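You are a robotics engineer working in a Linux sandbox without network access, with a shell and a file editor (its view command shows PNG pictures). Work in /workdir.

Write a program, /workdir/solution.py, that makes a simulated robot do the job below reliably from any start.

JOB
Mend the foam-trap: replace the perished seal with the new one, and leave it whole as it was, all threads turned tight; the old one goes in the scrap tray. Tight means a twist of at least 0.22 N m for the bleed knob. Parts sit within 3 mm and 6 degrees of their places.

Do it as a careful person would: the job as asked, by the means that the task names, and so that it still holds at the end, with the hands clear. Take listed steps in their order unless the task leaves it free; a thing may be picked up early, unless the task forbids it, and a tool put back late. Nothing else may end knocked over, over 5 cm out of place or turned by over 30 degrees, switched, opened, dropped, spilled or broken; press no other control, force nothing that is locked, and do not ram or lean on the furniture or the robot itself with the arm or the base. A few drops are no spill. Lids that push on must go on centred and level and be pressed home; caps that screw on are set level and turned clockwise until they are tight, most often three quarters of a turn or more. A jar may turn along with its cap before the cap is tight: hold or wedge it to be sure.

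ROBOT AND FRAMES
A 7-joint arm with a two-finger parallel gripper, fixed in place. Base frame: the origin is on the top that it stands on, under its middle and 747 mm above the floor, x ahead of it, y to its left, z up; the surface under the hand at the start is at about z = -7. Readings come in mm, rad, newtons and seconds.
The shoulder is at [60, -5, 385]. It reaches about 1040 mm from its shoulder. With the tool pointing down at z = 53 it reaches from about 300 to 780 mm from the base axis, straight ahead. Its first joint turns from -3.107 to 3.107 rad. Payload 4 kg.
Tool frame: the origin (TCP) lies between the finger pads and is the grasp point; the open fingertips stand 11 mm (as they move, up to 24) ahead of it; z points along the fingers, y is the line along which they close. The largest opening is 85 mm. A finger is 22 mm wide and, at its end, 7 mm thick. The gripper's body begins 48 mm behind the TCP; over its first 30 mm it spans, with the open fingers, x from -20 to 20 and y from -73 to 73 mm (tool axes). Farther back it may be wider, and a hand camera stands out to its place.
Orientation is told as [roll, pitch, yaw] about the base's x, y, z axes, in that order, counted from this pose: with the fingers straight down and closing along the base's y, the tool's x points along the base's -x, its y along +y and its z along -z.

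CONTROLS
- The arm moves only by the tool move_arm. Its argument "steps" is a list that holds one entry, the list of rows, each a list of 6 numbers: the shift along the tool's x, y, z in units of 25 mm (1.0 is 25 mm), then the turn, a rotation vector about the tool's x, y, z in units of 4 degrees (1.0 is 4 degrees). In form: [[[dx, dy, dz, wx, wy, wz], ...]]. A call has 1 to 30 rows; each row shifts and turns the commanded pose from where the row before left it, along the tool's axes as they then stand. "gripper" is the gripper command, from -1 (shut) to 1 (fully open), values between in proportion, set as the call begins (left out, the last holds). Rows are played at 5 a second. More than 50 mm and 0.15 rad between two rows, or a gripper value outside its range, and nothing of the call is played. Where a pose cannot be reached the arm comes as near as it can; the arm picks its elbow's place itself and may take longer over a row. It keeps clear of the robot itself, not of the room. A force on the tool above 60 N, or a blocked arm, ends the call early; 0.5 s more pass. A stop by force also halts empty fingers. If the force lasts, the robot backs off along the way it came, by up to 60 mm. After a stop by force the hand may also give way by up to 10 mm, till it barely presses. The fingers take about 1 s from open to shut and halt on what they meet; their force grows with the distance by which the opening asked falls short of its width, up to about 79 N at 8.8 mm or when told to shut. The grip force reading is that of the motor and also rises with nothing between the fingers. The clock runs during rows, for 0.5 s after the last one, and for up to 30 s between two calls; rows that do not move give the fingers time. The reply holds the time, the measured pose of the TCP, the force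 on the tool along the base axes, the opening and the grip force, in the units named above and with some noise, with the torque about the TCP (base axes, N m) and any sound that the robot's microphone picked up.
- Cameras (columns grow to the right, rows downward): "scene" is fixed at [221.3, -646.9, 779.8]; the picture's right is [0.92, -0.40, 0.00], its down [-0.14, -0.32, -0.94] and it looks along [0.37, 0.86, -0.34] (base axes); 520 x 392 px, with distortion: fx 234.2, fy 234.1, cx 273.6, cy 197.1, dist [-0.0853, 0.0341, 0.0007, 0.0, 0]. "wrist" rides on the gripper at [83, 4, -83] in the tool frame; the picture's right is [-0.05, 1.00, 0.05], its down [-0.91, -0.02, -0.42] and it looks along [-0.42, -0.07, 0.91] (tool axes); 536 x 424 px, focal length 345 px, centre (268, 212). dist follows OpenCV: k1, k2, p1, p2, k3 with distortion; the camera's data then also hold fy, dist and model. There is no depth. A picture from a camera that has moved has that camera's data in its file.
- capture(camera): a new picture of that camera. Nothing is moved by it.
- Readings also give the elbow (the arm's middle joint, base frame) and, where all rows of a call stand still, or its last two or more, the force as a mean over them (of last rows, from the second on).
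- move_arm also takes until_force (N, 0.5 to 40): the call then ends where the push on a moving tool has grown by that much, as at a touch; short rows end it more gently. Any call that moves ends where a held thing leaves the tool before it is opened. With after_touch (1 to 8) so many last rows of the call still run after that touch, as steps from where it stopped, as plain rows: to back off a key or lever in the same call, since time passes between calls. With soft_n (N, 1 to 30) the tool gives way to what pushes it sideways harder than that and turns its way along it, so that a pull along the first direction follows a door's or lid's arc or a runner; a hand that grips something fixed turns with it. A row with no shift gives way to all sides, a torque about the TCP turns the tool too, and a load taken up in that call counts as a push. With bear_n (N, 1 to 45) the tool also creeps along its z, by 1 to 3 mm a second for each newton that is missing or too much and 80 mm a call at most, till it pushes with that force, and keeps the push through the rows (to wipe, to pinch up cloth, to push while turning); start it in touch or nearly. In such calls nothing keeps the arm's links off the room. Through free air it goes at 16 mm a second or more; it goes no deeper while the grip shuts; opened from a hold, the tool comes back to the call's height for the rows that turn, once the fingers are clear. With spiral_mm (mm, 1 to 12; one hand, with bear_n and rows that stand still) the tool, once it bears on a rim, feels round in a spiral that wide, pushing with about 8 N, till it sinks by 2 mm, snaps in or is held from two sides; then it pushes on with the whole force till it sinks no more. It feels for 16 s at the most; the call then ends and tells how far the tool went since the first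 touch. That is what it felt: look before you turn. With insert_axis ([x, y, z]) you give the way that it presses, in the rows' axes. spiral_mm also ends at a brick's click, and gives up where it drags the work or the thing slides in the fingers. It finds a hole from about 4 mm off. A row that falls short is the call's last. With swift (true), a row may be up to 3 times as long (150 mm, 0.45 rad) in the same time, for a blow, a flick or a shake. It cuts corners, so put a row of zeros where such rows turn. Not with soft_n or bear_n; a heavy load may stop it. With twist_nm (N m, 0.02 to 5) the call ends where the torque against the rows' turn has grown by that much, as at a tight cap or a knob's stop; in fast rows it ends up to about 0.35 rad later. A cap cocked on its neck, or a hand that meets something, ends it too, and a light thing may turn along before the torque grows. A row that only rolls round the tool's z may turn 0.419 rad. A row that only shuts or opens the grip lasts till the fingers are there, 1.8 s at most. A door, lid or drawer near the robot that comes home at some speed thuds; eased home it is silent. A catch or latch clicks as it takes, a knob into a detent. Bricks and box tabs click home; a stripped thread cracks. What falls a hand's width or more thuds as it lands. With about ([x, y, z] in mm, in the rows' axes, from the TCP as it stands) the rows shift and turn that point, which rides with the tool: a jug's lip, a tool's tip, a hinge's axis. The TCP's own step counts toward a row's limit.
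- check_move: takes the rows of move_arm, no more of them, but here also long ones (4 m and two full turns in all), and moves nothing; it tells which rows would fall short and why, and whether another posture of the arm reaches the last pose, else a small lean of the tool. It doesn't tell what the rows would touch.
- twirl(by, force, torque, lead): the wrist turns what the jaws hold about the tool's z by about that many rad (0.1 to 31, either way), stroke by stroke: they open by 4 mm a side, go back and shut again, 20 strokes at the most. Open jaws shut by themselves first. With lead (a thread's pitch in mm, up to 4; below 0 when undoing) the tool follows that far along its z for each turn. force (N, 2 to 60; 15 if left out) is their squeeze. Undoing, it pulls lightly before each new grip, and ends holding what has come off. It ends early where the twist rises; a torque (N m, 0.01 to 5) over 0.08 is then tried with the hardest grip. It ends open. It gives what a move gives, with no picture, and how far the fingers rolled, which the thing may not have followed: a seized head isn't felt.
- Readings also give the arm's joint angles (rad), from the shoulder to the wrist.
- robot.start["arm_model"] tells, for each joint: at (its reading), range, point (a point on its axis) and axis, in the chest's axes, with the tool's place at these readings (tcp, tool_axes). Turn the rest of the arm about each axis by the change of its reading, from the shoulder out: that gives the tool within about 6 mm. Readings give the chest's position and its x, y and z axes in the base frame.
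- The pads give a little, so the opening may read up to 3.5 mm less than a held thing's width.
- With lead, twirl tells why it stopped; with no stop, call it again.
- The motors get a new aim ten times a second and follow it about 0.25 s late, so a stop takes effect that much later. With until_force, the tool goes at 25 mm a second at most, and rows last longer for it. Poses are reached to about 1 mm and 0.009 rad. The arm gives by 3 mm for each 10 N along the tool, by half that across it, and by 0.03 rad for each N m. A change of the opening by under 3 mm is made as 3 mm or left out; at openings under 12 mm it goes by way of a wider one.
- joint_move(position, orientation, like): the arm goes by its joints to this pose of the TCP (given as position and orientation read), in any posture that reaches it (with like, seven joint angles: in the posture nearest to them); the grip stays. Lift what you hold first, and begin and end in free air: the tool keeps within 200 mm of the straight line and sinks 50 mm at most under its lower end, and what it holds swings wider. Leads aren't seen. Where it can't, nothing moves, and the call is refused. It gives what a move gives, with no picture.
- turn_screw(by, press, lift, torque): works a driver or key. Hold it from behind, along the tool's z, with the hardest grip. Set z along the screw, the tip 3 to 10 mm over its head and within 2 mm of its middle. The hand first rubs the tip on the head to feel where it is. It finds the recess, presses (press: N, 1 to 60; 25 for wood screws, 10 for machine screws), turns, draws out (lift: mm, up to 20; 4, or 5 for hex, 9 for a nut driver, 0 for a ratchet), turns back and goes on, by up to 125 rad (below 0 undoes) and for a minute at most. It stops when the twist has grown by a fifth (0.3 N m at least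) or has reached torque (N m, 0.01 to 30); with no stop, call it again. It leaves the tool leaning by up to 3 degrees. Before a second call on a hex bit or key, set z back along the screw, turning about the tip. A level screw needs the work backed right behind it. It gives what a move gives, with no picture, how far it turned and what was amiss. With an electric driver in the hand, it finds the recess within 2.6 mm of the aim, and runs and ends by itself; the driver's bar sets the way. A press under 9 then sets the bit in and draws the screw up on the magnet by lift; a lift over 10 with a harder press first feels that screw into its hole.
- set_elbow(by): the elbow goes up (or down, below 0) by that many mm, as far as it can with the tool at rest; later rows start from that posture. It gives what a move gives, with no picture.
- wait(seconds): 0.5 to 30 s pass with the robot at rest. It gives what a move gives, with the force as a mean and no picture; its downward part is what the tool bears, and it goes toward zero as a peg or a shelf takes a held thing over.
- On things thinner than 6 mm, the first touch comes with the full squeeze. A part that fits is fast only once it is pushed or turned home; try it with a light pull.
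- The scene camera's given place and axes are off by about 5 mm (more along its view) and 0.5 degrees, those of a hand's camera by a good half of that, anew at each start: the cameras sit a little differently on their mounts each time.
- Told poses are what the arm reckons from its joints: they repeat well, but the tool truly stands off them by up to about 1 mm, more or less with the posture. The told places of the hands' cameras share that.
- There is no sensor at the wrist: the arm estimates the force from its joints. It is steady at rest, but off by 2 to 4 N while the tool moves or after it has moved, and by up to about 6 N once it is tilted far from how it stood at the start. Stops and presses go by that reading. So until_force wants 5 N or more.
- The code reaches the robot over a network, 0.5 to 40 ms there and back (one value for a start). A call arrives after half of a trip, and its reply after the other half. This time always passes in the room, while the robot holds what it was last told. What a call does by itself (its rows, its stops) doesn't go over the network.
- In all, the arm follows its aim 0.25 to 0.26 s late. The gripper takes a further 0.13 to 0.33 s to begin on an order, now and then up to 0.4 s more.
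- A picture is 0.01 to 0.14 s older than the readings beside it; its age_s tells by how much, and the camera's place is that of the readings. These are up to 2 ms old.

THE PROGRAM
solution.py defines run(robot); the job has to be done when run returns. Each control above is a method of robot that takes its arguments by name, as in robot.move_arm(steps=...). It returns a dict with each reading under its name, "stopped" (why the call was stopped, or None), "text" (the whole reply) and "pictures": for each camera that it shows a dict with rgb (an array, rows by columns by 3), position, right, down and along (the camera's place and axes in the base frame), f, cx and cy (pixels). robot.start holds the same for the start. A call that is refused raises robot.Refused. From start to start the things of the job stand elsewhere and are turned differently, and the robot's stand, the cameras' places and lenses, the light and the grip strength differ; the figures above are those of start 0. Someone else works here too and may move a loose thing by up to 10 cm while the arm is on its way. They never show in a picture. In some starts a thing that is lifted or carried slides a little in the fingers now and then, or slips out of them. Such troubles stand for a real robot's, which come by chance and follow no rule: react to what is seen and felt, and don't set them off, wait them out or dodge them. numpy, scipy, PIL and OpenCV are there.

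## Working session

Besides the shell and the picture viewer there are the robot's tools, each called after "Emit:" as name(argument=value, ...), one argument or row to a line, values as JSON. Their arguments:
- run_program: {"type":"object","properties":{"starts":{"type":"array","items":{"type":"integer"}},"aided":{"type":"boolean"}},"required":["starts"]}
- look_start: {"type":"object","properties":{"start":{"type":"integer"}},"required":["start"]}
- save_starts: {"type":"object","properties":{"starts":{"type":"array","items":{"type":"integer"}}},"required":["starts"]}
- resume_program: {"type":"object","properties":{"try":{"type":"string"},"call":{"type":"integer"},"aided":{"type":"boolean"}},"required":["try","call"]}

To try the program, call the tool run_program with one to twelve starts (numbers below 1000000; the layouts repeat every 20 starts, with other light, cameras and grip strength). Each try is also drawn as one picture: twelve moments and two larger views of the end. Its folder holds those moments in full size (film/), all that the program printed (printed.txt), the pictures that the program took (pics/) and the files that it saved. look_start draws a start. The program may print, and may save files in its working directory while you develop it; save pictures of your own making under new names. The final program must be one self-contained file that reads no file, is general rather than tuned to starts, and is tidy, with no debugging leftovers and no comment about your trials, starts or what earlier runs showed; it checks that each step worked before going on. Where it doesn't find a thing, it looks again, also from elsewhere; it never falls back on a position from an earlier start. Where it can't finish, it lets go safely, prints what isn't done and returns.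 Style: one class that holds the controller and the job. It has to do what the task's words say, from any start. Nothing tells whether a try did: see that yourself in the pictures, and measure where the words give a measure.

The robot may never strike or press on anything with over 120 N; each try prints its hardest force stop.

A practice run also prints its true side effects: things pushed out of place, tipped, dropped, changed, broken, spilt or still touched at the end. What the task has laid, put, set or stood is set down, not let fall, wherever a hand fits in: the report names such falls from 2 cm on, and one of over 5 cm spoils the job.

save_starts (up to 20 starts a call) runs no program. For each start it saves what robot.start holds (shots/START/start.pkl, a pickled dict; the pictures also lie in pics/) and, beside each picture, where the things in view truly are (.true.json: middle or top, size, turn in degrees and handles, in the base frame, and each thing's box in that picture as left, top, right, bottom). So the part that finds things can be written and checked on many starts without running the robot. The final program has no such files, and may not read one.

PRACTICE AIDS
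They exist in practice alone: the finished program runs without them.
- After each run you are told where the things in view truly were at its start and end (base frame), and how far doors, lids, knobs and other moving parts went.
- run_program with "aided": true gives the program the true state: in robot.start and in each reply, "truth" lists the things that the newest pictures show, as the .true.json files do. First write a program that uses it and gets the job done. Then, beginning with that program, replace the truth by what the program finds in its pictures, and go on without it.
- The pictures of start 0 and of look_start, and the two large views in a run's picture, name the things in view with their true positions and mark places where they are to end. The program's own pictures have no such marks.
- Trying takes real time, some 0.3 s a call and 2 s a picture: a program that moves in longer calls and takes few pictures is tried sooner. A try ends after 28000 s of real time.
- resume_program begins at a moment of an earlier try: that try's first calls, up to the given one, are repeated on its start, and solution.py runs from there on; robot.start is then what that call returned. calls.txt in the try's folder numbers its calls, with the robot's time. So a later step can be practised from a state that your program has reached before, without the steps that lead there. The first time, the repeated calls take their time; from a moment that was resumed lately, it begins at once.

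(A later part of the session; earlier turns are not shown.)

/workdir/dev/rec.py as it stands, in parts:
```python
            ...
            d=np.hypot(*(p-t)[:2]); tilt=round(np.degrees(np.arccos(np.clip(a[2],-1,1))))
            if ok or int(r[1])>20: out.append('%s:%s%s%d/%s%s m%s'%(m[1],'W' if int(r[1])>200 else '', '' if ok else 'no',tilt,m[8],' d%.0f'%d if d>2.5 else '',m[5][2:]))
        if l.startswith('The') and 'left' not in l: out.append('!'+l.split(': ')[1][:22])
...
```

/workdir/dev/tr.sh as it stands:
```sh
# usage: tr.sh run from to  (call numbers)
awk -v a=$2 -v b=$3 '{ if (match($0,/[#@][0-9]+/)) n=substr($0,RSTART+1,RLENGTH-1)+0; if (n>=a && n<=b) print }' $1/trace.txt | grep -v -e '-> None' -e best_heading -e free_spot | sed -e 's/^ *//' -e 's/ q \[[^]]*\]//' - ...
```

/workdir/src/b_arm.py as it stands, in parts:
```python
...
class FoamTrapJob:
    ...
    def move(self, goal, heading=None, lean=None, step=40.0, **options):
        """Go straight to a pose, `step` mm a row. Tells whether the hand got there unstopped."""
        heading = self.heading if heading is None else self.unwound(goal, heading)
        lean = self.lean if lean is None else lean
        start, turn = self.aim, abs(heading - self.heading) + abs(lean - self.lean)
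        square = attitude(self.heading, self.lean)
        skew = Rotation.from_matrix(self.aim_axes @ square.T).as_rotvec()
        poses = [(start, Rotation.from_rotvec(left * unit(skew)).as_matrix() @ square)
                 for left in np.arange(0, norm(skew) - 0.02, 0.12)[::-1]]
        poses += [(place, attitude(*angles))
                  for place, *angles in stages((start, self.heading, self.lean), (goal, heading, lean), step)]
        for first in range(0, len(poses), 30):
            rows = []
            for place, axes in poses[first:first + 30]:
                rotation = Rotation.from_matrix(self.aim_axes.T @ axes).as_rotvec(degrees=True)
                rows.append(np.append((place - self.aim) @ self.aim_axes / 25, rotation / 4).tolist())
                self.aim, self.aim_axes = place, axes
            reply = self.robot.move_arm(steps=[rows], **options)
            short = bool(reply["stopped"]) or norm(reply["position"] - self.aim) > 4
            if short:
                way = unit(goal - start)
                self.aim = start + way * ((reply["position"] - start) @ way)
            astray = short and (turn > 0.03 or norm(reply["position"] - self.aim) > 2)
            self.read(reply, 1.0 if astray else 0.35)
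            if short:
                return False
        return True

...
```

Emit:
run_program(
  starts=[0,1,2,3,4,5,6,7,8,19],
  aided=true,
)

```text
start 0: the program ran to its end; ended at 1179 s after 434 calls; force stops 0; side effects: none; picture: runs/025_start0/film.png
truly, at the start (base frame, mm): seal middle [587.0, 12.0, -1.0], turned 163.0 degrees; float middle [415.0, 131.0, 84.0], turned 4.0 degrees; sight tube middle [415.0, 131.0, 98.0], turned 4.0 degrees; top plate middle [415.0, 131.0, 156.0], turned 4.0 degrees; bleed knob middle [415.0, 131.0, 176.0], turned 4.0 degrees; scrap tray top [594.0, 191.0, -3.0], turned 63.0 degrees
truly, at the end (base frame, mm): float middle [416.0, 131.0, 84.0], turned 49.0 degrees; sight tube middle [416.0, 131.0, 98.0], turned 20.0 degrees; top plate middle [416.0, 132.0, 156.0], turned 4.0 degrees; bleed knob middle [415.0, 131.0, 176.0], turned -32.0 degrees; perished seal middle [596.0, 191.0, 3.0], turned 73.0 degrees; scrap tray top [595.0, 191.0, -3.0], turned 63.0 degrees; scrap tray middle [595.0, 191.0, 5.0], turned 63.0 degrees; leaflet middle [140.0, 322.0, 125.0], turned 7.0 degrees
m trap
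The bleed knob: it left the fingers; trying again.
OK bleed knob 433
The foam-trap is mended.
END 1337 s 282 MB

start 1: the program ran to its end; ended at 1641 s after 538 calls; force stops 0; side effects: none; picture: runs/025_start1/film.png
truly, at the start (base frame, mm): seal middle [390.0, 554.0, 2.0], turned -82.0 degrees; float middle [297.0, 369.0, 87.0], turned 39.0 degrees; sight tube middle [297.0, 369.0, 101.0], turned 39.0 degrees; top plate middle [297.0, 369.0, 159.0], turned 39.0 degrees; bleed knob middle [297.0, 369.0, 180.0], turned 90.0 degrees; scrap tray top [535.0, 475.0, 0.0], turned 9.0 degrees; leaflet middle [2.0, 399.0, 129.0], turned 40.0 degrees
truly, at the end (base frame, mm): float middle [296.0, 370.0, 87.0], turned 26.0 degrees; sight tube middle [352.0, 316.0, 48.0], turned 50.0 degrees; top plate middle [548.0, 340.0, 5.0], turned 44.0 degrees; bleed knob middle [447.0, 279.0, 7.0], turned -52.0 degrees; perished seal middle [533.0, 476.0, 6.0], turned 84.0 degrees; scrap tray top [536.0, 476.0, 0.0], turned 9.0 degrees; leaflet middle [2.0, 399.0, 129.0], turned 40.0 degrees
tube could not be picked up.
Not done: sight tube fitted, top plate fitted, bleed knob screwed tight
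END 1769 s 308 MB

start 2: the program ran to its end; ended at 878 s after 273 calls; force stops 0; side effects: none; picture: runs/025_start2/film.png
truly, at the start (base frame, mm): seal middle [495.0, 177.0, -4.0], turned 170.0 degrees; float middle [398.0, 291.0, 81.0], turned 11.0 degrees; sight tube middle [398.0, 291.0, 95.0], turned 11.0 degrees; top plate middle [398.0, 291.0, 153.0], turned 11.0 degrees; bleed knob middle [398.0, 291.0, 173.0], turned 11.0 degrees; scrap tray top [637.0, 436.0, -6.0], turned 24.0 degrees
truly, at the end (base frame, mm): seal middle [495.0, 177.0, -4.0], turned 170.0 degrees; sight tube middle [589.0, 260.0, 45.0], turned -4.0 degrees; top plate middle [448.0, 460.0, -1.0], turned 20.0 degrees; bleed knob middle [328.0, 450.0, 1.0], turned -92.0 degrees; perished seal middle [399.0, 291.0, 54.0], turned 11.0 degrees; scrap tray top [637.0, 436.0, -6.0], turned 24.0 degrees
p tray, new seal fitted, float fitted, sight tube fitted, top plate fitted, bleed knob screwed tight
END 780 s 294 MB

start 3: the program ran to its end; ended at 1253 s after 548 calls; force stops 0; side effects: none; picture: runs/025_start3/film.png
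truly, at the start (base frame, mm): seal middle [546.0, 102.0, 3.0], turned -111.0 degrees; float middle [440.0, 267.0, 88.0], turned 12.0 degrees; sight tube middle [440.0, 267.0, 102.0], turned 12.0 degrees; top plate middle [440.0, 267.0, 160.0], turned 12.0 degrees; bleed knob middle [440.0, 267.0, 182.0], turned -144.0 degrees; perished seal middle [440.0, 267.0, 61.0], turned 12.0 degrees; scrap tray top [689.0, 307.0, 1.0], turned 171.0 degrees
truly, at the end (base frame, mm): float middle [441.0, 267.0, 88.0], turned 97.0 degrees; sight tube middle [440.0, 267.0, 102.0], turned 11.0 degrees; top plate middle [440.0, 267.0, 160.0], turned 11.0 degrees; bleed knob middle [440.0, 267.0, 180.0], turned 163.0 degrees; perished seal middle [688.0, 308.0, 7.0], turned 121.0 degrees; scrap tray top [690.0, 307.0, 1.0], turned 171.0 degrees
m trap
The bleed knob: it left the fingers; trying again.
OK bleed knob 547
The foam-trap is mended.
END 1298 s 284 MB

start 4: the program ran to its end; ended at 472 s after 115 calls; force stops 0; side effects: fob tube on the floor; picture: runs/025_start4/film.png
truly, at the start (base frame, mm): seal middle [92.0, -435.0, 5.0], turned -178.0 degrees; float middle [135.0, -311.0, 90.0], turned -84.0 degrees; sight tube middle [135.0, -311.0, 104.0], turned -84.0 degrees; top plate middle [135.0, -311.0, 162.0], turned -84.0 degrees; bleed knob middle [135.0, -311.0, 182.0], turned -84.0 degrees; perished seal middle [135.0, -311.0, 63.0], turned -84.0 degrees; scrap tray top [214.0, -545.0, 3.0], turned -121.0 degrees
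truly, at the end (base frame, mm): seal middle [92.0, -435.0, 5.0], turned -178.0 degrees; float middle [135.0, -311.0, 90.0], turned -84.0 degrees; top plate middle [-4.0, -501.0, 8.0], turned -104.0 degrees; bleed knob middle [316.0, -421.0, 10.0], turned -142.0 degrees; perished seal middle [135.0, -311.0, 63.0], turned -84.0 degrees; scrap tray top [214.0, -545.0, 3.0], turned -121.0 degrees; scrap tray middle [214.0, -545.0, 12.0], turned -121.0 degrees
p tray, new seal fitted, float fitted, sight tube fitted, top plate fitted, bleed knob screwed tight
END 539 s 275 MB

start 5: the program ran to its end; ended at 388 s after 128 calls; force stops 0; side effects: none; picture: runs/025_start5/film.png
truly, at the start (base frame, mm): seal middle [501.0, 141.0, -4.0], turned -147.0 degrees; float middle [331.0, 197.0, 81.0], turned -6.0 degrees; sight tube middle [331.0, 197.0, 95.0], turned -6.0 degrees; top plate middle [331.0, 197.0, 153.0], turned -6.0 degrees; bleed knob middle [331.0, 197.0, 175.0], turned 67.0 degrees; perished seal middle [331.0, 197.0, 54.0], turned -6.0 degrees; scrap tray top [622.0, 243.0, -6.0], turned 18.0 degrees; leaflet middle [168.0, 443.0, 123.0], turned -7.0 degrees
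truly, at the end (base frame, mm): seal middle [501.0, 141.0, -4.0], turned -147.0 degrees; float middle [732.0, 158.0, 8.0], turned -73.0 degrees; sight tube middle [541.0, 368.0, 45.0], turned -39.0 degrees; top plate middle [477.0, 268.0, -1.0], turned -10.0 degrees; bleed knob middle [491.0, 27.0, 1.0], turned 163.0 degrees; perished seal middle [331.0, 197.0, 54.0], turned -6.0 degrees; scrap tray top [622.0, 243.0, -6.0], turned 18.0 degrees
p tray, new seal fitted, float fitted, sight tube fitted, top plate fitted, bleed knob screwed tight
END 367 s 258 MB

start 6: the program ran to its end; ended at 1055 s after 402 calls; force stops 0; side effects: none; picture: runs/025_start6/film.png
truly, at the start (base frame, mm): seal middle [265.0, -503.0, 6.0], turned -172.0 degrees; float middle [194.0, -307.0, 91.0], turned -89.0 degrees; sight tube middle [194.0, -307.0, 105.0], turned -89.0 degrees; top plate middle [194.0, -307.0, 163.0], turned -89.0 degrees; bleed knob middle [194.0, -307.0, 184.0], turned 38.0 degrees; perished seal middle [194.0, -307.0, 64.0], turned -89.0 degrees; scrap tray top [151.0, -544.0, 4.0], turned 81.0 degrees; scrap tray middle [151.0, -544.0, 12.0], turned 81.0 degrees
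truly, at the end (base frame, mm): seal middle [194.0, -307.0, 64.0], turned -142.0 degrees; float middle [195.0, -307.0, 91.0], turned -50.0 degrees; sight tube middle [195.0, -307.0, 105.0], turned -55.0 degrees; top plate middle [194.0, -308.0, 163.0], turned -93.0 degrees; bleed knob middle [194.0, -307.0, 183.0], turned 174.0 degrees; scrap tray middle [151.0, -544.0, 12.0], turned 81.0 degrees
rom trap
The top plate: it left the fingers; trying again.
OK top plate 356
The foam-trap is mended.
END 1122 s 272 MB

start 7: the program ran to its end; ended at 425 s after 120 calls; force stops 0; side effects: none; picture: runs/025_start7/film.png
truly, at the start (base frame, mm): seal middle [535.0, 301.0, -1.0], turned 42.0 degrees; float middle [399.0, 179.0, 84.0], turned 9.0 degrees; sight tube middle [399.0, 179.0, 98.0], turned 9.0 degrees; top plate middle [399.0, 179.0, 156.0], turned 9.0 degrees; bleed knob middle [399.0, 179.0, 176.0], turned 9.0 degrees; perished seal middle [399.0, 179.0, 57.0], turned 9.0 degrees; scrap tray top [642.0, 260.0, -3.0], turned -71.0 degrees
truly, at the end (base frame, mm): seal middle [535.0, 301.0, -1.0], turned 42.0 degrees; float middle [399.0, 179.0, 84.0], turned 9.0 degrees; sight tube middle [255.0, 285.0, 18.0], turned 147.0 degrees; top plate middle [459.0, 389.0, 2.0], turned 26.0 degrees; bleed knob middle [488.0, 29.0, 4.0], turned -113.0 degrees; perished seal middle [399.0, 179.0, 57.0], turned 9.0 degrees; scrap tray top [642.0, 260.0, -3.0], turned -71.0 degrees
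p tray, new seal fitted, float fitted, sight tube fitted, top plate fitted, bleed knob screwed tight
END 449 s 234 MB

start 8: the program ran to its end; ended at 1131 s after 427 calls; force stops 0; side effects: none; picture: runs/025_start8/film.png
truly, at the start (base frame, mm): seal middle [-10.0, -534.0, 4.0], turned 32.0 degrees; float middle [132.0, -331.0, 89.0], turned -94.0 degrees; sight tube middle [132.0, -331.0, 103.0], turned -94.0 degrees; top plate middle [132.0, -331.0, 161.0], turned -94.0 degrees; bleed knob middle [132.0, -331.0, 181.0], turned -94.0 degrees; perished seal middle [132.0, -331.0, 62.0], turned -94.0 degrees; scrap tray top [156.0, -657.0, 2.0], turned -123.0 degrees
truly, at the end (base frame, mm): seal middle [132.0, -332.0, 62.0], turned 57.0 degrees; float middle [132.0, -332.0, 89.0], turned 89.0 degrees; sight tube middle [132.0, -331.0, 103.0], turned -115.0 degrees; top plate middle [133.0, -331.0, 161.0], turned -95.0 degrees; bleed knob middle [132.0, -331.0, 181.0], turned -116.0 degrees; perished seal middle [157.0, -655.0, 8.0], turned -170.0 degrees; scrap tray top [156.0, -658.0, 2.0], turned -123.0 degrees
m trap
The bleed knob: it left the fingers; trying again.
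OK bleed knob 426
The foam-trap is mended.
END 1152 s 292 MB

start 19: the program ran to its end; ended at 1736 s after 638 calls; force stops 0; side effects: none; picture: runs/025_start19/film.png
truly, at the start (base frame, mm): seal middle [562.0, 9.0, 4.0], turned 43.0 degrees; float middle [584.0, 176.0, 89.0], turned -134.0 degrees; sight tube middle [584.0, 176.0, 103.0], turned -134.0 degrees; top plate middle [584.0, 176.0, 161.0], turned -134.0 degrees; bleed knob middle [584.0, 176.0, 181.0], turned -134.0 degrees; perished seal middle [584.0, 176.0, 62.0], turned -134.0 degrees; scrap tray top [410.0, 89.0, 2.0], turned -139.0 degrees; scrap tray middle [410.0, 89.0, 11.0], turned -139.0 degrees
truly, at the end (base frame, mm): seal middle [584.0, 176.0, 62.0], turned 159.0 degrees; float middle [584.0, 176.0, 89.0], turned -48.0 degrees; sight tube middle [585.0, 177.0, 103.0], turned -67.0 degrees; top plate middle [585.0, 177.0, 161.0], turned -48.0 degrees; bleed knob middle [584.0, 176.0, 181.0], turned -36.0 degrees; perished seal middle [412.0, 88.0, 8.0], turned 165.0 degrees; scrap tray top [411.0, 89.0, 2.0], turned -139.0 degrees; scrap tray middle [411.0, 89.0, 11.0], turned -139.0 degrees
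e fingers met something on their way to it; trying again.
OK bleed knob 637
The foam-trap is mended.
END 1699 s 327 MB
```

```bash
cd /workdir && sed -i 's/fallen=\\w+ match=/fallen=\\w+ merit=/; s/m\[5\]\[2:\]/m[5]/' dev/rec.py && python dev/rec.py 025 | cut -c1-420
```

```text
025_start0
    sight tube 101:W0/0 m0.81 105:0/0 m0.98 116:0/0 m1.00 => OK
    new seal 179:W90/97 d3 m0.60 183:98/97 m0.90 195:90/90 m1.28 199:90/90 m1.22 210:90/90 m1.36 215:90/90 m1.26 229:0/180 m0.94 233:0/180 m1.02 => OK
    float 281:W0/0 m1.15 285:0/0 m1.35 => OK
    bleed knob 369:W90/0 d521 m0.73 373:90/0 d520 m0.95 385:90/0 d10 m1.02 389:90/0 d10 m1.24 400:0/0 d69 m0.96 404:0/0 d69 m1.14 => OK
025_start1
    top plate 86:W0/0 m1.09 90:0/0 m1.40 100:0/0 m1.30 => OK
    sight tube 211:W90/124 m0.40 215:no90/124 d41 m0.48 230:Wno90/124 d123 m0.28 241:W90/124 m0.43 245:no90/124 d31 m0.46 260:Wno90/124 d123 m0.27 271:W90/124 d3 m0.40 275:no90/124 d32 m0.47 290:Wno90/124 d123 m0.29 301:W90/124 m0.42 305:no90/124 d31 m0.48 321:Wno90/124 d126 m0.28 332:W90/124 m0.39 336:no90/124 d32 m0.47 351:Wno90/124 d123 m0.26 362:W90/124 m0.42 366:no90/124 d42 m0.46 381:Wno90/124 d123 m0.28 392:W9
025_start19
    top plate 89:W0/0 d144 m1.12 93:180/0 d144 m1.32 98:180/0 d144 m1.18 110:90/90 m0.83 114:90/90 m1.17 126:0/0 m1.38 130:0/0 m1.32 142:0/0 m1.41 => OK
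    new seal 218:W0/0 d36 m1.23 222:0/0 d35 m1.24 => OK
    sight tube 316:W90/90 m0.71 320:90/90 m0.81 330:0/180 m1.25 334:0/180 m1.13 => OK
    bleed knob 402:W0/180 m0.36 406:180/180 m0.57 411:180/180 m0.63 !the fingers met someth 429:W90/180 d12 m0.40 448:Wno0/180 d830 m0.00 459:W90/180 d13 m0.36 479:Wno90/180 d821 m0.01 490:W90/180 d12 m0.40 511:Wno0/180 d830 m0.00 522:W90/180 d12 m0.40 543:Wno90/180 d818 m0.01 554:W90/180 d12 m0.47 558:90/180 d7 m0.59 563:180/180 m0.75 568:172/173 m1.24 573:172/173 m1.34 588:90/90 m1.24 593:90/90 m1.20 606:0/0 m1.30 
025_start2
    float 112:W90/90 m0.80 SHORT 117:90/90 m1.26 SHORT SHORT !the fingers met someth 135:W90/90 m0.80 SHORT 140:90/90 m1.27 SHORT SHORT !the fingers met someth 158:W90/90 m0.79 SHORT 163:90/90 m1.24 SHORT SHORT !the fingers met someth 181:W90/90 m0.73 SHORT 186:90/90 m1.22 SHORT SHORT !the fingers met someth 204:W90/90 m0.82 SHORT 209:90/90 m1.28 SHORT SHORT !the fingers met someth 227:W90/90 m0.82 SHORT 232:90/90 m1
025_start3
    perished seal 131:W90/90 d3 m0.43 135:90/90 d3 m1.11 151:90/90 m1.28 155:90/90 m1.13 168:0/90 d4 m1.14 172:0/90 d3 m1.30 184:0/180 m1.26 => OK
    new seal 215:W0/0 d47 m1.08 219:0/0 d48 m1.03 => OK
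    float 290:W90/0 d263 m0.79 294:90/0 d264 m1.03 304:90/0 d49 m0.97 309:90/0 d50 m1.22 322:0/0 d129 m1.30 327:0/0 d130 m1.26 => OK
    bleed knob 416:W0/0 d43 m0.99 421:180/0 d44 m1.22 426:180/0 d44 m1.21 440:90/90 m0.98 460:W90/90 d7 m0.77 464:90/90 m0.93 468:90/90 m0.88 479:90/90 m0.88 484:90/90 m1.07 497:0/0 m1.41 502:0/0 m1.30 => OK
025_start4
   sight tube: it l 103:Wno90/90 d498 m0.25 114:Wno90/90 d498 m0.26 => FAILED the sight tube is lost 114  TRUE [-400. -276. -770.] tilt 90
025_start5
    float 117:W90/90 d5 m0.71 SHORT SHORT => FAILED the arm does not reach where it has to 127  TRUE [732. 158. -13.] tilt 90
025_start6
    float 114:W90/90 m0.97 118:90/90 m1.27 131:0/0 m1.42 135:0/0 m1.38 145:0/0 m1.35 => OK
    float 208:W90/90 m0.86 212:90/90 m1.32 225:0/180 m1.36 229:0/180 m1.35 => OK
    sight tube 271:W90/90 m0.83 275:90/90 m0.64 287:0/180 m0.98 291:0/180 m1.14 => OK
    top plate 335:W0/0 m1.53 339:0/0 m1.50 => OK
025_start7
   sight tube: it f !it found no footing; t !it found no footing; t !it found no footing; t !it found no footing; t !it found no footing; t !it found no footing; t !it found no footing; t !it found no footing; t => FAILED the sight tube could not be put in its place 117  TRUE [399. 180.  43.] tilt 0
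025_start8
    float 121:W0/0 d319 m1.18 125:0/0 d319 m1.37 135:0/0 d265 m1.30 => OK
    new seal 179:W0/0 d166 m1.28 184:0/0 d165 m1.44 197:0/0 d82 m1.44 201:0/0 d82 m1.26 => OK
    sight tube 271:W90/90 m0.69 275:90/90 d3 m0.70 287:0/0 m1.11 291:0/0 m1.07 => OK
    bleed knob 357:W90/90 d3 m0.80 361:90/90 m1.04 371:90/90 m1.02 375:90/90 m1.30 385:0/0 m1.11 389:0/0 m1.17 => OK
```

```bash
cd /workdir && sh dev/tr.sh runs/025_start7 74 100 | grep -v -e off_tray; grep -n DROP runs/025_start7/trace.txt
```

```text
@74 find_part (top plate,0.00) -> {part=top plate place=[459.73 390.36 -6.86] fallen=False merit=1.26 score=0.51 handicap=0.00} TRUE [459. 389. -7.] tilt 0
@74 spot (top plate,8,0.66) -> True TRUE [459. 389. -7.] tilt 0
@74 spot_again ({part=top plate place=[459.4 390.05 -7.21] fallen=False}) -> True 
#75 326.8 [458.5,389.9,52.8] F [-0.7,-0.8,0.3] w 73.5 0.0 
@75 best_grip (sight tube,81.00) -> {heading=0.49 lean=0.00 width=51.00 foot=[0. 0. 0.] up=[0. 0. 1.] tcp=[ 0. -0. 98.94] makeshift=False cost=0.26} TRUE [399. 180. 43.] tilt 0
#76 328.9 [458.9,389.7,264.3] F [0.8,0.2,2.6] w 73.5 0.1 
#77 330.7 [398.7,179.7,263.6] F [0.5,1.1,3.2] w 73.5 0.1 
#78 331.7 [398.6,180.1,222.1] F [-0.1,-1.0,2.8] w 73.5 0.2 
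#79 335.7 [398.7,180.6,140.8] F [1.1,-1.4,2.2] w 73.5 0.2 
#80 337.8 [398.9,180.6,140.9] F [1.9,-0.8,2.8] w 50.7 26.4 
@ HELD {part=sight tube width=51.00 makeshift=False axis=[-0. 0. -1.] up=[-0. 0. -1.] foot=[ 0.13 0. 98.61]} lean -0.0 base [398.75 180.52 42.29] TRUE [399. 180. 43.] tilt 0 TOOL [-0.06 0.58 42.9 ]
#81 341.5 [399.0,179.7,296.5] F [0.3,-0.9,-1.3] w 50.7 25.7 
#82 342.5 [432.1,162.6,286.6] F [-0.8,-0.8,0.6] w 51.3 25.8 
#83 344.6 [598.7,79.8,126.0] F [-0.9,-1.2,-0.4] w 50.7 25.7 
#84 345.5 [599.5,80.1,111.1] F [0.4,-0.9,6.7] w 50.7 26.7 
#85 346.7 [599.0,80.2,111.1] F [-0.3,-0.5,3.7] w 50.7 25.8 STOP row 3
The sight tube: it found no footing; trying again.
#86 351.0 [598.5,80.1,295.4] F [-0.5,-0.7,-1.5] w 50.7 25.8 
#87 352.7 [538.8,140.7,126.4] F [0.4,0.0,-0.1] w 50.7 25.9 
#88 353.7 [539.6,140.2,111.0] F [-1.4,-0.3,4.0] w 50.7 26.3 
#89 354.8 [540.1,140.4,111.1] F [0.2,1.6,2.8] w 50.7 26.3 STOP row 3
The sight tube: it found no footing; trying again.
#90 359.1 [539.3,140.7,295.6] F [0.5,0.0,-0.8] w 50.7 25.7 
#91 361.1 [404.0,357.3,200.3] F [2.1,-1.7,0.5] w 50.7 25.9 
#92 363.0 [359.4,429.4,126.8] F [0.3,0.3,0.5] w 50.7 26.4 
#93 363.9 [359.6,429.9,111.1] F [0.4,-1.8,4.5] w 50.7 26.2 
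#94 365.1 [359.5,429.9,111.2] F [0.9,-1.0,2.2] w 50.7 26.2 STOP row 3
The sight tube: it found no footing; trying again.
#95 370.1 [358.3,430.4,293.8] F [0.0,0.0,-0.7] w 50.7 25.9 
#96 374.4 [600.6,1.2,128.4] F [-1.2,1.0,0.3] w 50.7 26.1 
#97 375.3 [599.7,1.2,111.0] F [0.0,-1.0,1.0] w 50.7 26.5 
#98 376.5 [599.9,1.3,111.1] F [-0.6,-0.8,1.6] w 50.7 25.9 STOP row 3
The sight tube: it found no footing; trying again.
#99 381.6 [600.3,0.0,294.7] F [-1.1,-0.7,-0.2] w 50.7 25.8 
#100 383.4 [478.9,-90.9,125.7] F [0.8,-0.2,1.2] w 50.7 26.3 
```

View /workdir/runs/025_start7/film.png

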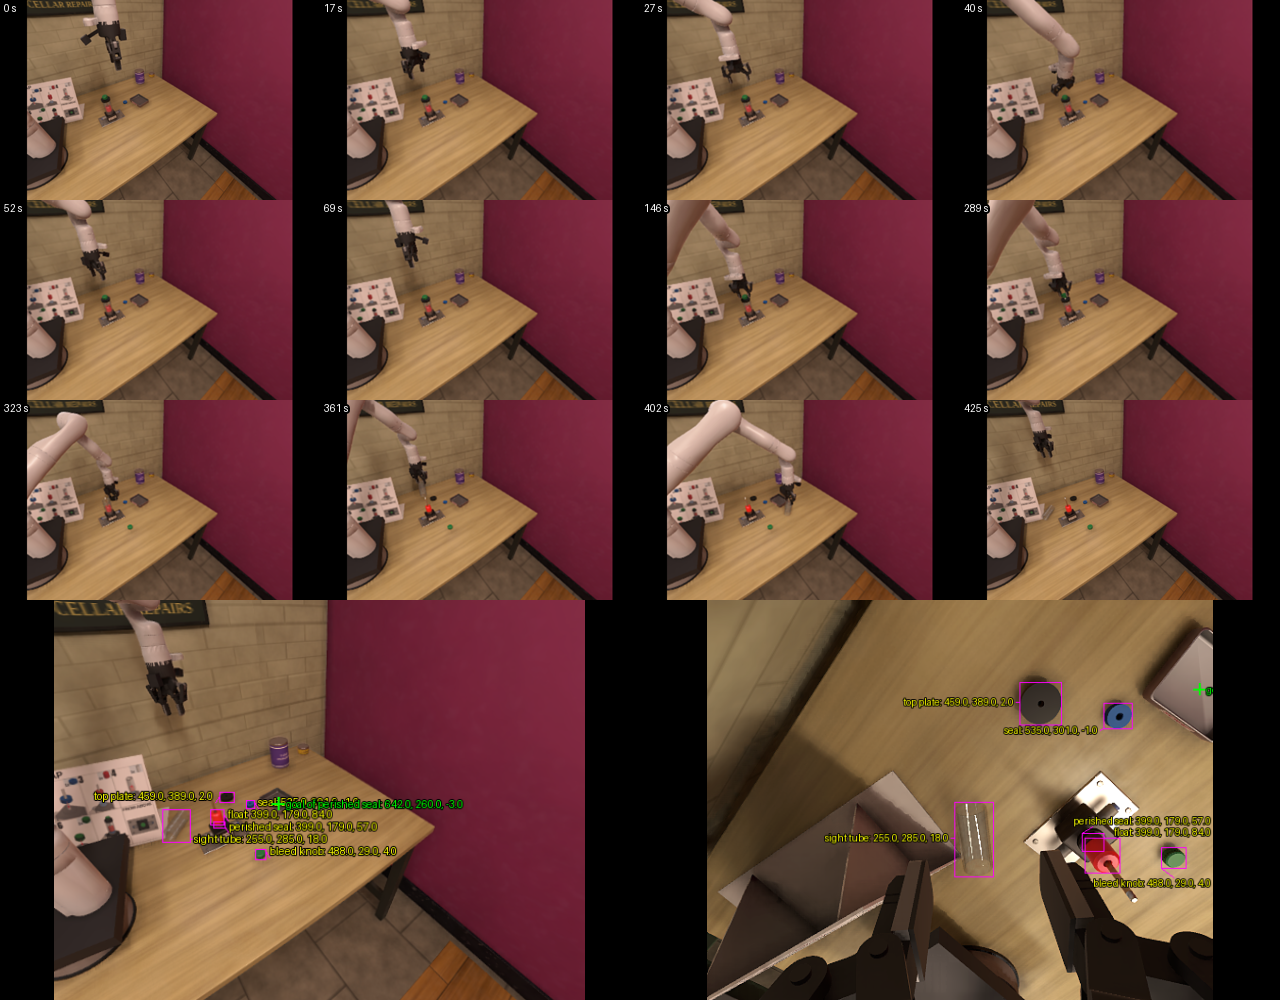

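```bash
cd /workdir && awk '/@117 find_part/,/#128/' runs/025_start5/trace.txt | grep -v -e off_tray -e '-> None' | sed -e 's/^ *//' -e 's/move_arm //; s/, /,/g' | cut -c1-330; echo; awk '/@112 find_part/,/#122/' runs/025_start2/trace.txt | grep -v -e off_tray -e '-> None' | sed -e 's/^ *//' -e 's/move_arm //; s/, /,/g' | cut -c1-330; grep DROP runs/025_start[1245]/trace.txt
```

```text
@117 find_part (float,0.30) -> {part=float place=[734.03 153.46  -9.89] axis=[0.97 0.25 0.  ] fallen=True merit=0.71 score=0.33 handicap=0.00}  TRUE [732. 158. -13.] tilt 90
@117 spot (float,560,0.31) -> True  TRUE [732. 158. -13.] tilt 90
@117 best_grip (float,64.00) -> {heading=1.82 lean=-0.61 width=42.00 foot=[0. 0. 0.] up=[0. 0. 1.] tcp=[-2.51  9.67 32.26] axis=[0.97 0.25 0.  ] makeshift=True cost=7.36}  TRUE [732. 158. -13.] tilt 90
#118 367.4 [349.5,210.4,399.5] F [0.1,-1.0,1.4] Mz -0.01 w 64.0 0.1 q [-0.033,0.215,-0.801,1.709,0.161,1.288,0.63]  
#119 368.1 [349.0,210.4,379.7] F [-1.8,-1.0,-1.0] Mz 0.03 w 64.0 0.1 q [-0.023,0.232,-0.794,1.759,0.175,1.227,0.613]  
#120 371.3 [704.3,165.9,379.3] F [-0.5,-0.7,0.8] Mz 0.07 w 64.0 0.1 q [0.492,1.213,-0.379,0.024,0.984,1.997,1.527]  EX {'out of reach,approached as far as the arm can': 'row 10 (row 10: joint 4 at its end (1 is at the shoulder); short by 27.0 mm and 0.052 rad)'}
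#121 374.4 [349.4,209.7,380.5] F [-1.1,-1.7,-1.2] Mz -0.08 w 64.0 0.0 q [0.037,0.215,-0.712,1.761,0.15,1.222,0.646]  
#122 375.1 [349.6,209.6,380.4] F [-1.3,-1.5,-1.6] Mz -0.05 w 64.0 0.0 q [0.037,0.216,-0.71,1.759,0.15,1.223,0.648]  
#123 joint_move 377.8 [384.3,234.5,420.3] F [-0.7,-1.1,-1.5] Mz -0.09 w 64.0 0.1 q [0.504,0.229,-0.15,1.553,0.033,1.363,-0.033]  
#124 381.5 [622.9,185.0,420.2] F [-1.4,-0.7,0.6] Mz 0.13 w 64.0 0.1 q [0.564,0.993,0.489,0.307,-0.012,2.053,1.201]  EX {'out of reach,approached as far as the arm can': 'row 12 (row 12: joint 6 at its end (1 is at the shoulder); short by 22.0 mm and 0.07 rad)'}
#125 384.3 [384.3,233.8,419.9] F [0.2,-1.7,-0.5] Mz -0.05 w 64.0 0.1 q [1.026,0.227,0.518,1.58,-0.115,1.361,0.133]  
#126 385.0 [384.8,233.8,420.0] F [0.3,-2.5,-0.6] Mz -0.03 w 64.0 0.0 q [1.023,0.23,0.517,1.576,-0.117,1.365,0.136]  
#127 joint_move 387.4 [384.9,233.5,419.9] F [-0.3,-1.6,-0.3] Mz -0.12 w 64.0 0.1 q [0.529,0.225,-0.119,1.559,0.028,1.356,-0.026]  
FAILED the arm does not reach where it has to 127  TRUE [732. 158. -13.] tilt 90
Stopped: the arm does not reach where it has to.
Not done: float taken off,perished seal put in the scrap tray,new seal fitted,float fitted,sight tube fitted,top plate fitted,bleed knob screwed tight
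#128 388.2 [385.0,233.5,420.0] F [-0.3,-1.6,-0.2] Mz -0.13 w 64.0 0.0 q [0.529,0.225,-0.117,1.559,0.028,1.356,-0.026]  

@112 find_part (float,0.30) -> {part=float place=[-22.31 268.34 -10.13] axis=[-0.07  1.    0.  ] fallen=True merit=0.80 score=0.37 handicap=0.00}  TRUE [-22. 269. -13.] tilt 90
@112 spot (float,560,0.31) -> True  TRUE [-22. 269. -13.] tilt 90
@112 best_grip (float,64.00) -> {heading=0.07 lean=-0.61 width=42.00 foot=[0. 0. 0.] up=[0. 0. 1.] tcp=[ 9.96  0.72 32.26] axis=[-0.07  1.    0.  ] makeshift=True cost=4.69}  TRUE [-22. 269. -13.] tilt 90
#113 405.6 [398.1,290.3,399.7] F [0.1,1.1,0.7] Mz -0.15 w 64.5 0.1 q [0.831,0.34,0.18,1.464,-0.063,1.347,0.857]  
#114 406.9 [398.5,290.1,380.0] F [-0.4,0.6,1.4] Mz 0.01 w 64.0 0.1 q [0.855,0.354,0.215,1.513,-0.079,1.288,0.873]  
#115 423.8 [-12.2,268.3,379.9] F [0.8,1.2,1.0] Mz -0.26 w 64.5 0.1 q [1.361,0.084,0.162,2.063,-0.572,1.337,-0.89]  
#116 436.0 [-11.5,268.8,88.1] F [0.0,2.7,3.5] Mz 0.07 w 64.5 0.0 q [1.216,0.871,0.009,2.337,-1.227,0.592,0.11]  EX {'out of reach,approached as far as the arm can': "row 8 (row 8: the arm would meet the robot's body; short by 3.0 mm and 0.0 rad)"}
@117 find_part (float,0.00) -> {part=float place=[-21.51 269.15 -10.14] axis=[-0.06  1.    0.  ] fallen=True merit=1.26 score=0.42 handicap=0.00}  TRUE [-22. 269. -13.] tilt 90
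@117 spot (float,4,0.85) -> True  TRUE [-22. 269. -13.] tilt 90
@117 spot_again ({part=float place=[-22.31 268.34 -10.13] axis=[-0.07  1.    0.  ] fallen=True merit=0.80 score=0.37 handicap=0.00}) -> True 
#118 437.0 [-12.2,268.7,88.6] F [-0.7,2.6,3.5] Mz 0.07 w 64.5 0.1 q [1.216,0.871,0.007,2.337,-1.229,0.59,0.11]  EX {'out of reach,approached as far as the arm can': "row 1 (row 1: the arm would meet the robot's body; short by 13.0 mm and 0.0 rad)"}
#119 437.8 [-12.2,268.6,88.6] F [-0.7,2.6,3.5] Mz 0.07 w 64.5 0.0 q [1.216,0.871,0.007,2.337,-1.229,0.59,0.11]  EX {'out of reach,approached as far as the arm can': "row 1 (row 1: the arm would meet the robot's body; short by 5.0 mm and 0.0 rad)"}
The float: the fingers met something on their way to it; trying again.
#120 438.9 [-12.1,268.9,88.5] F [1.0,2.6,3.4] Mz -0.01 w 85.3 0.1 q [1.216,0.871,0.007,2.337,-1.229,0.59,0.11]  
#121 440.8 [-12.3,268.0,320.2] F [-0.5,1.6,1.7] Mz -0.15 w 85.3 0.0 q [1.354,0.185,0.166,2.182,-0.628,1.161,-0.744]  
#122 445.5 [398.7,289.6,319.6] F [-0.5,-0.1,1.7] Mz -0.19 w 85.3 0.0 q [0.754,0.403,0.07,1.639,-0.03,1.1,1.234]  
runs/025_start1/trace.txt:DROP top plate at call 69 foot 173 over table, 71 from trap
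runs/025_start1/trace.txt:DROP sight tube at call 194 foot 172 over table, 64 from trap
runs/025_start2/trace.txt:DROP float at call 95 foot 150 over table, 92 from trap
runs/025_start5/trace.txt:DROP float at call 101 foot 95 over table, 192 from trap
```

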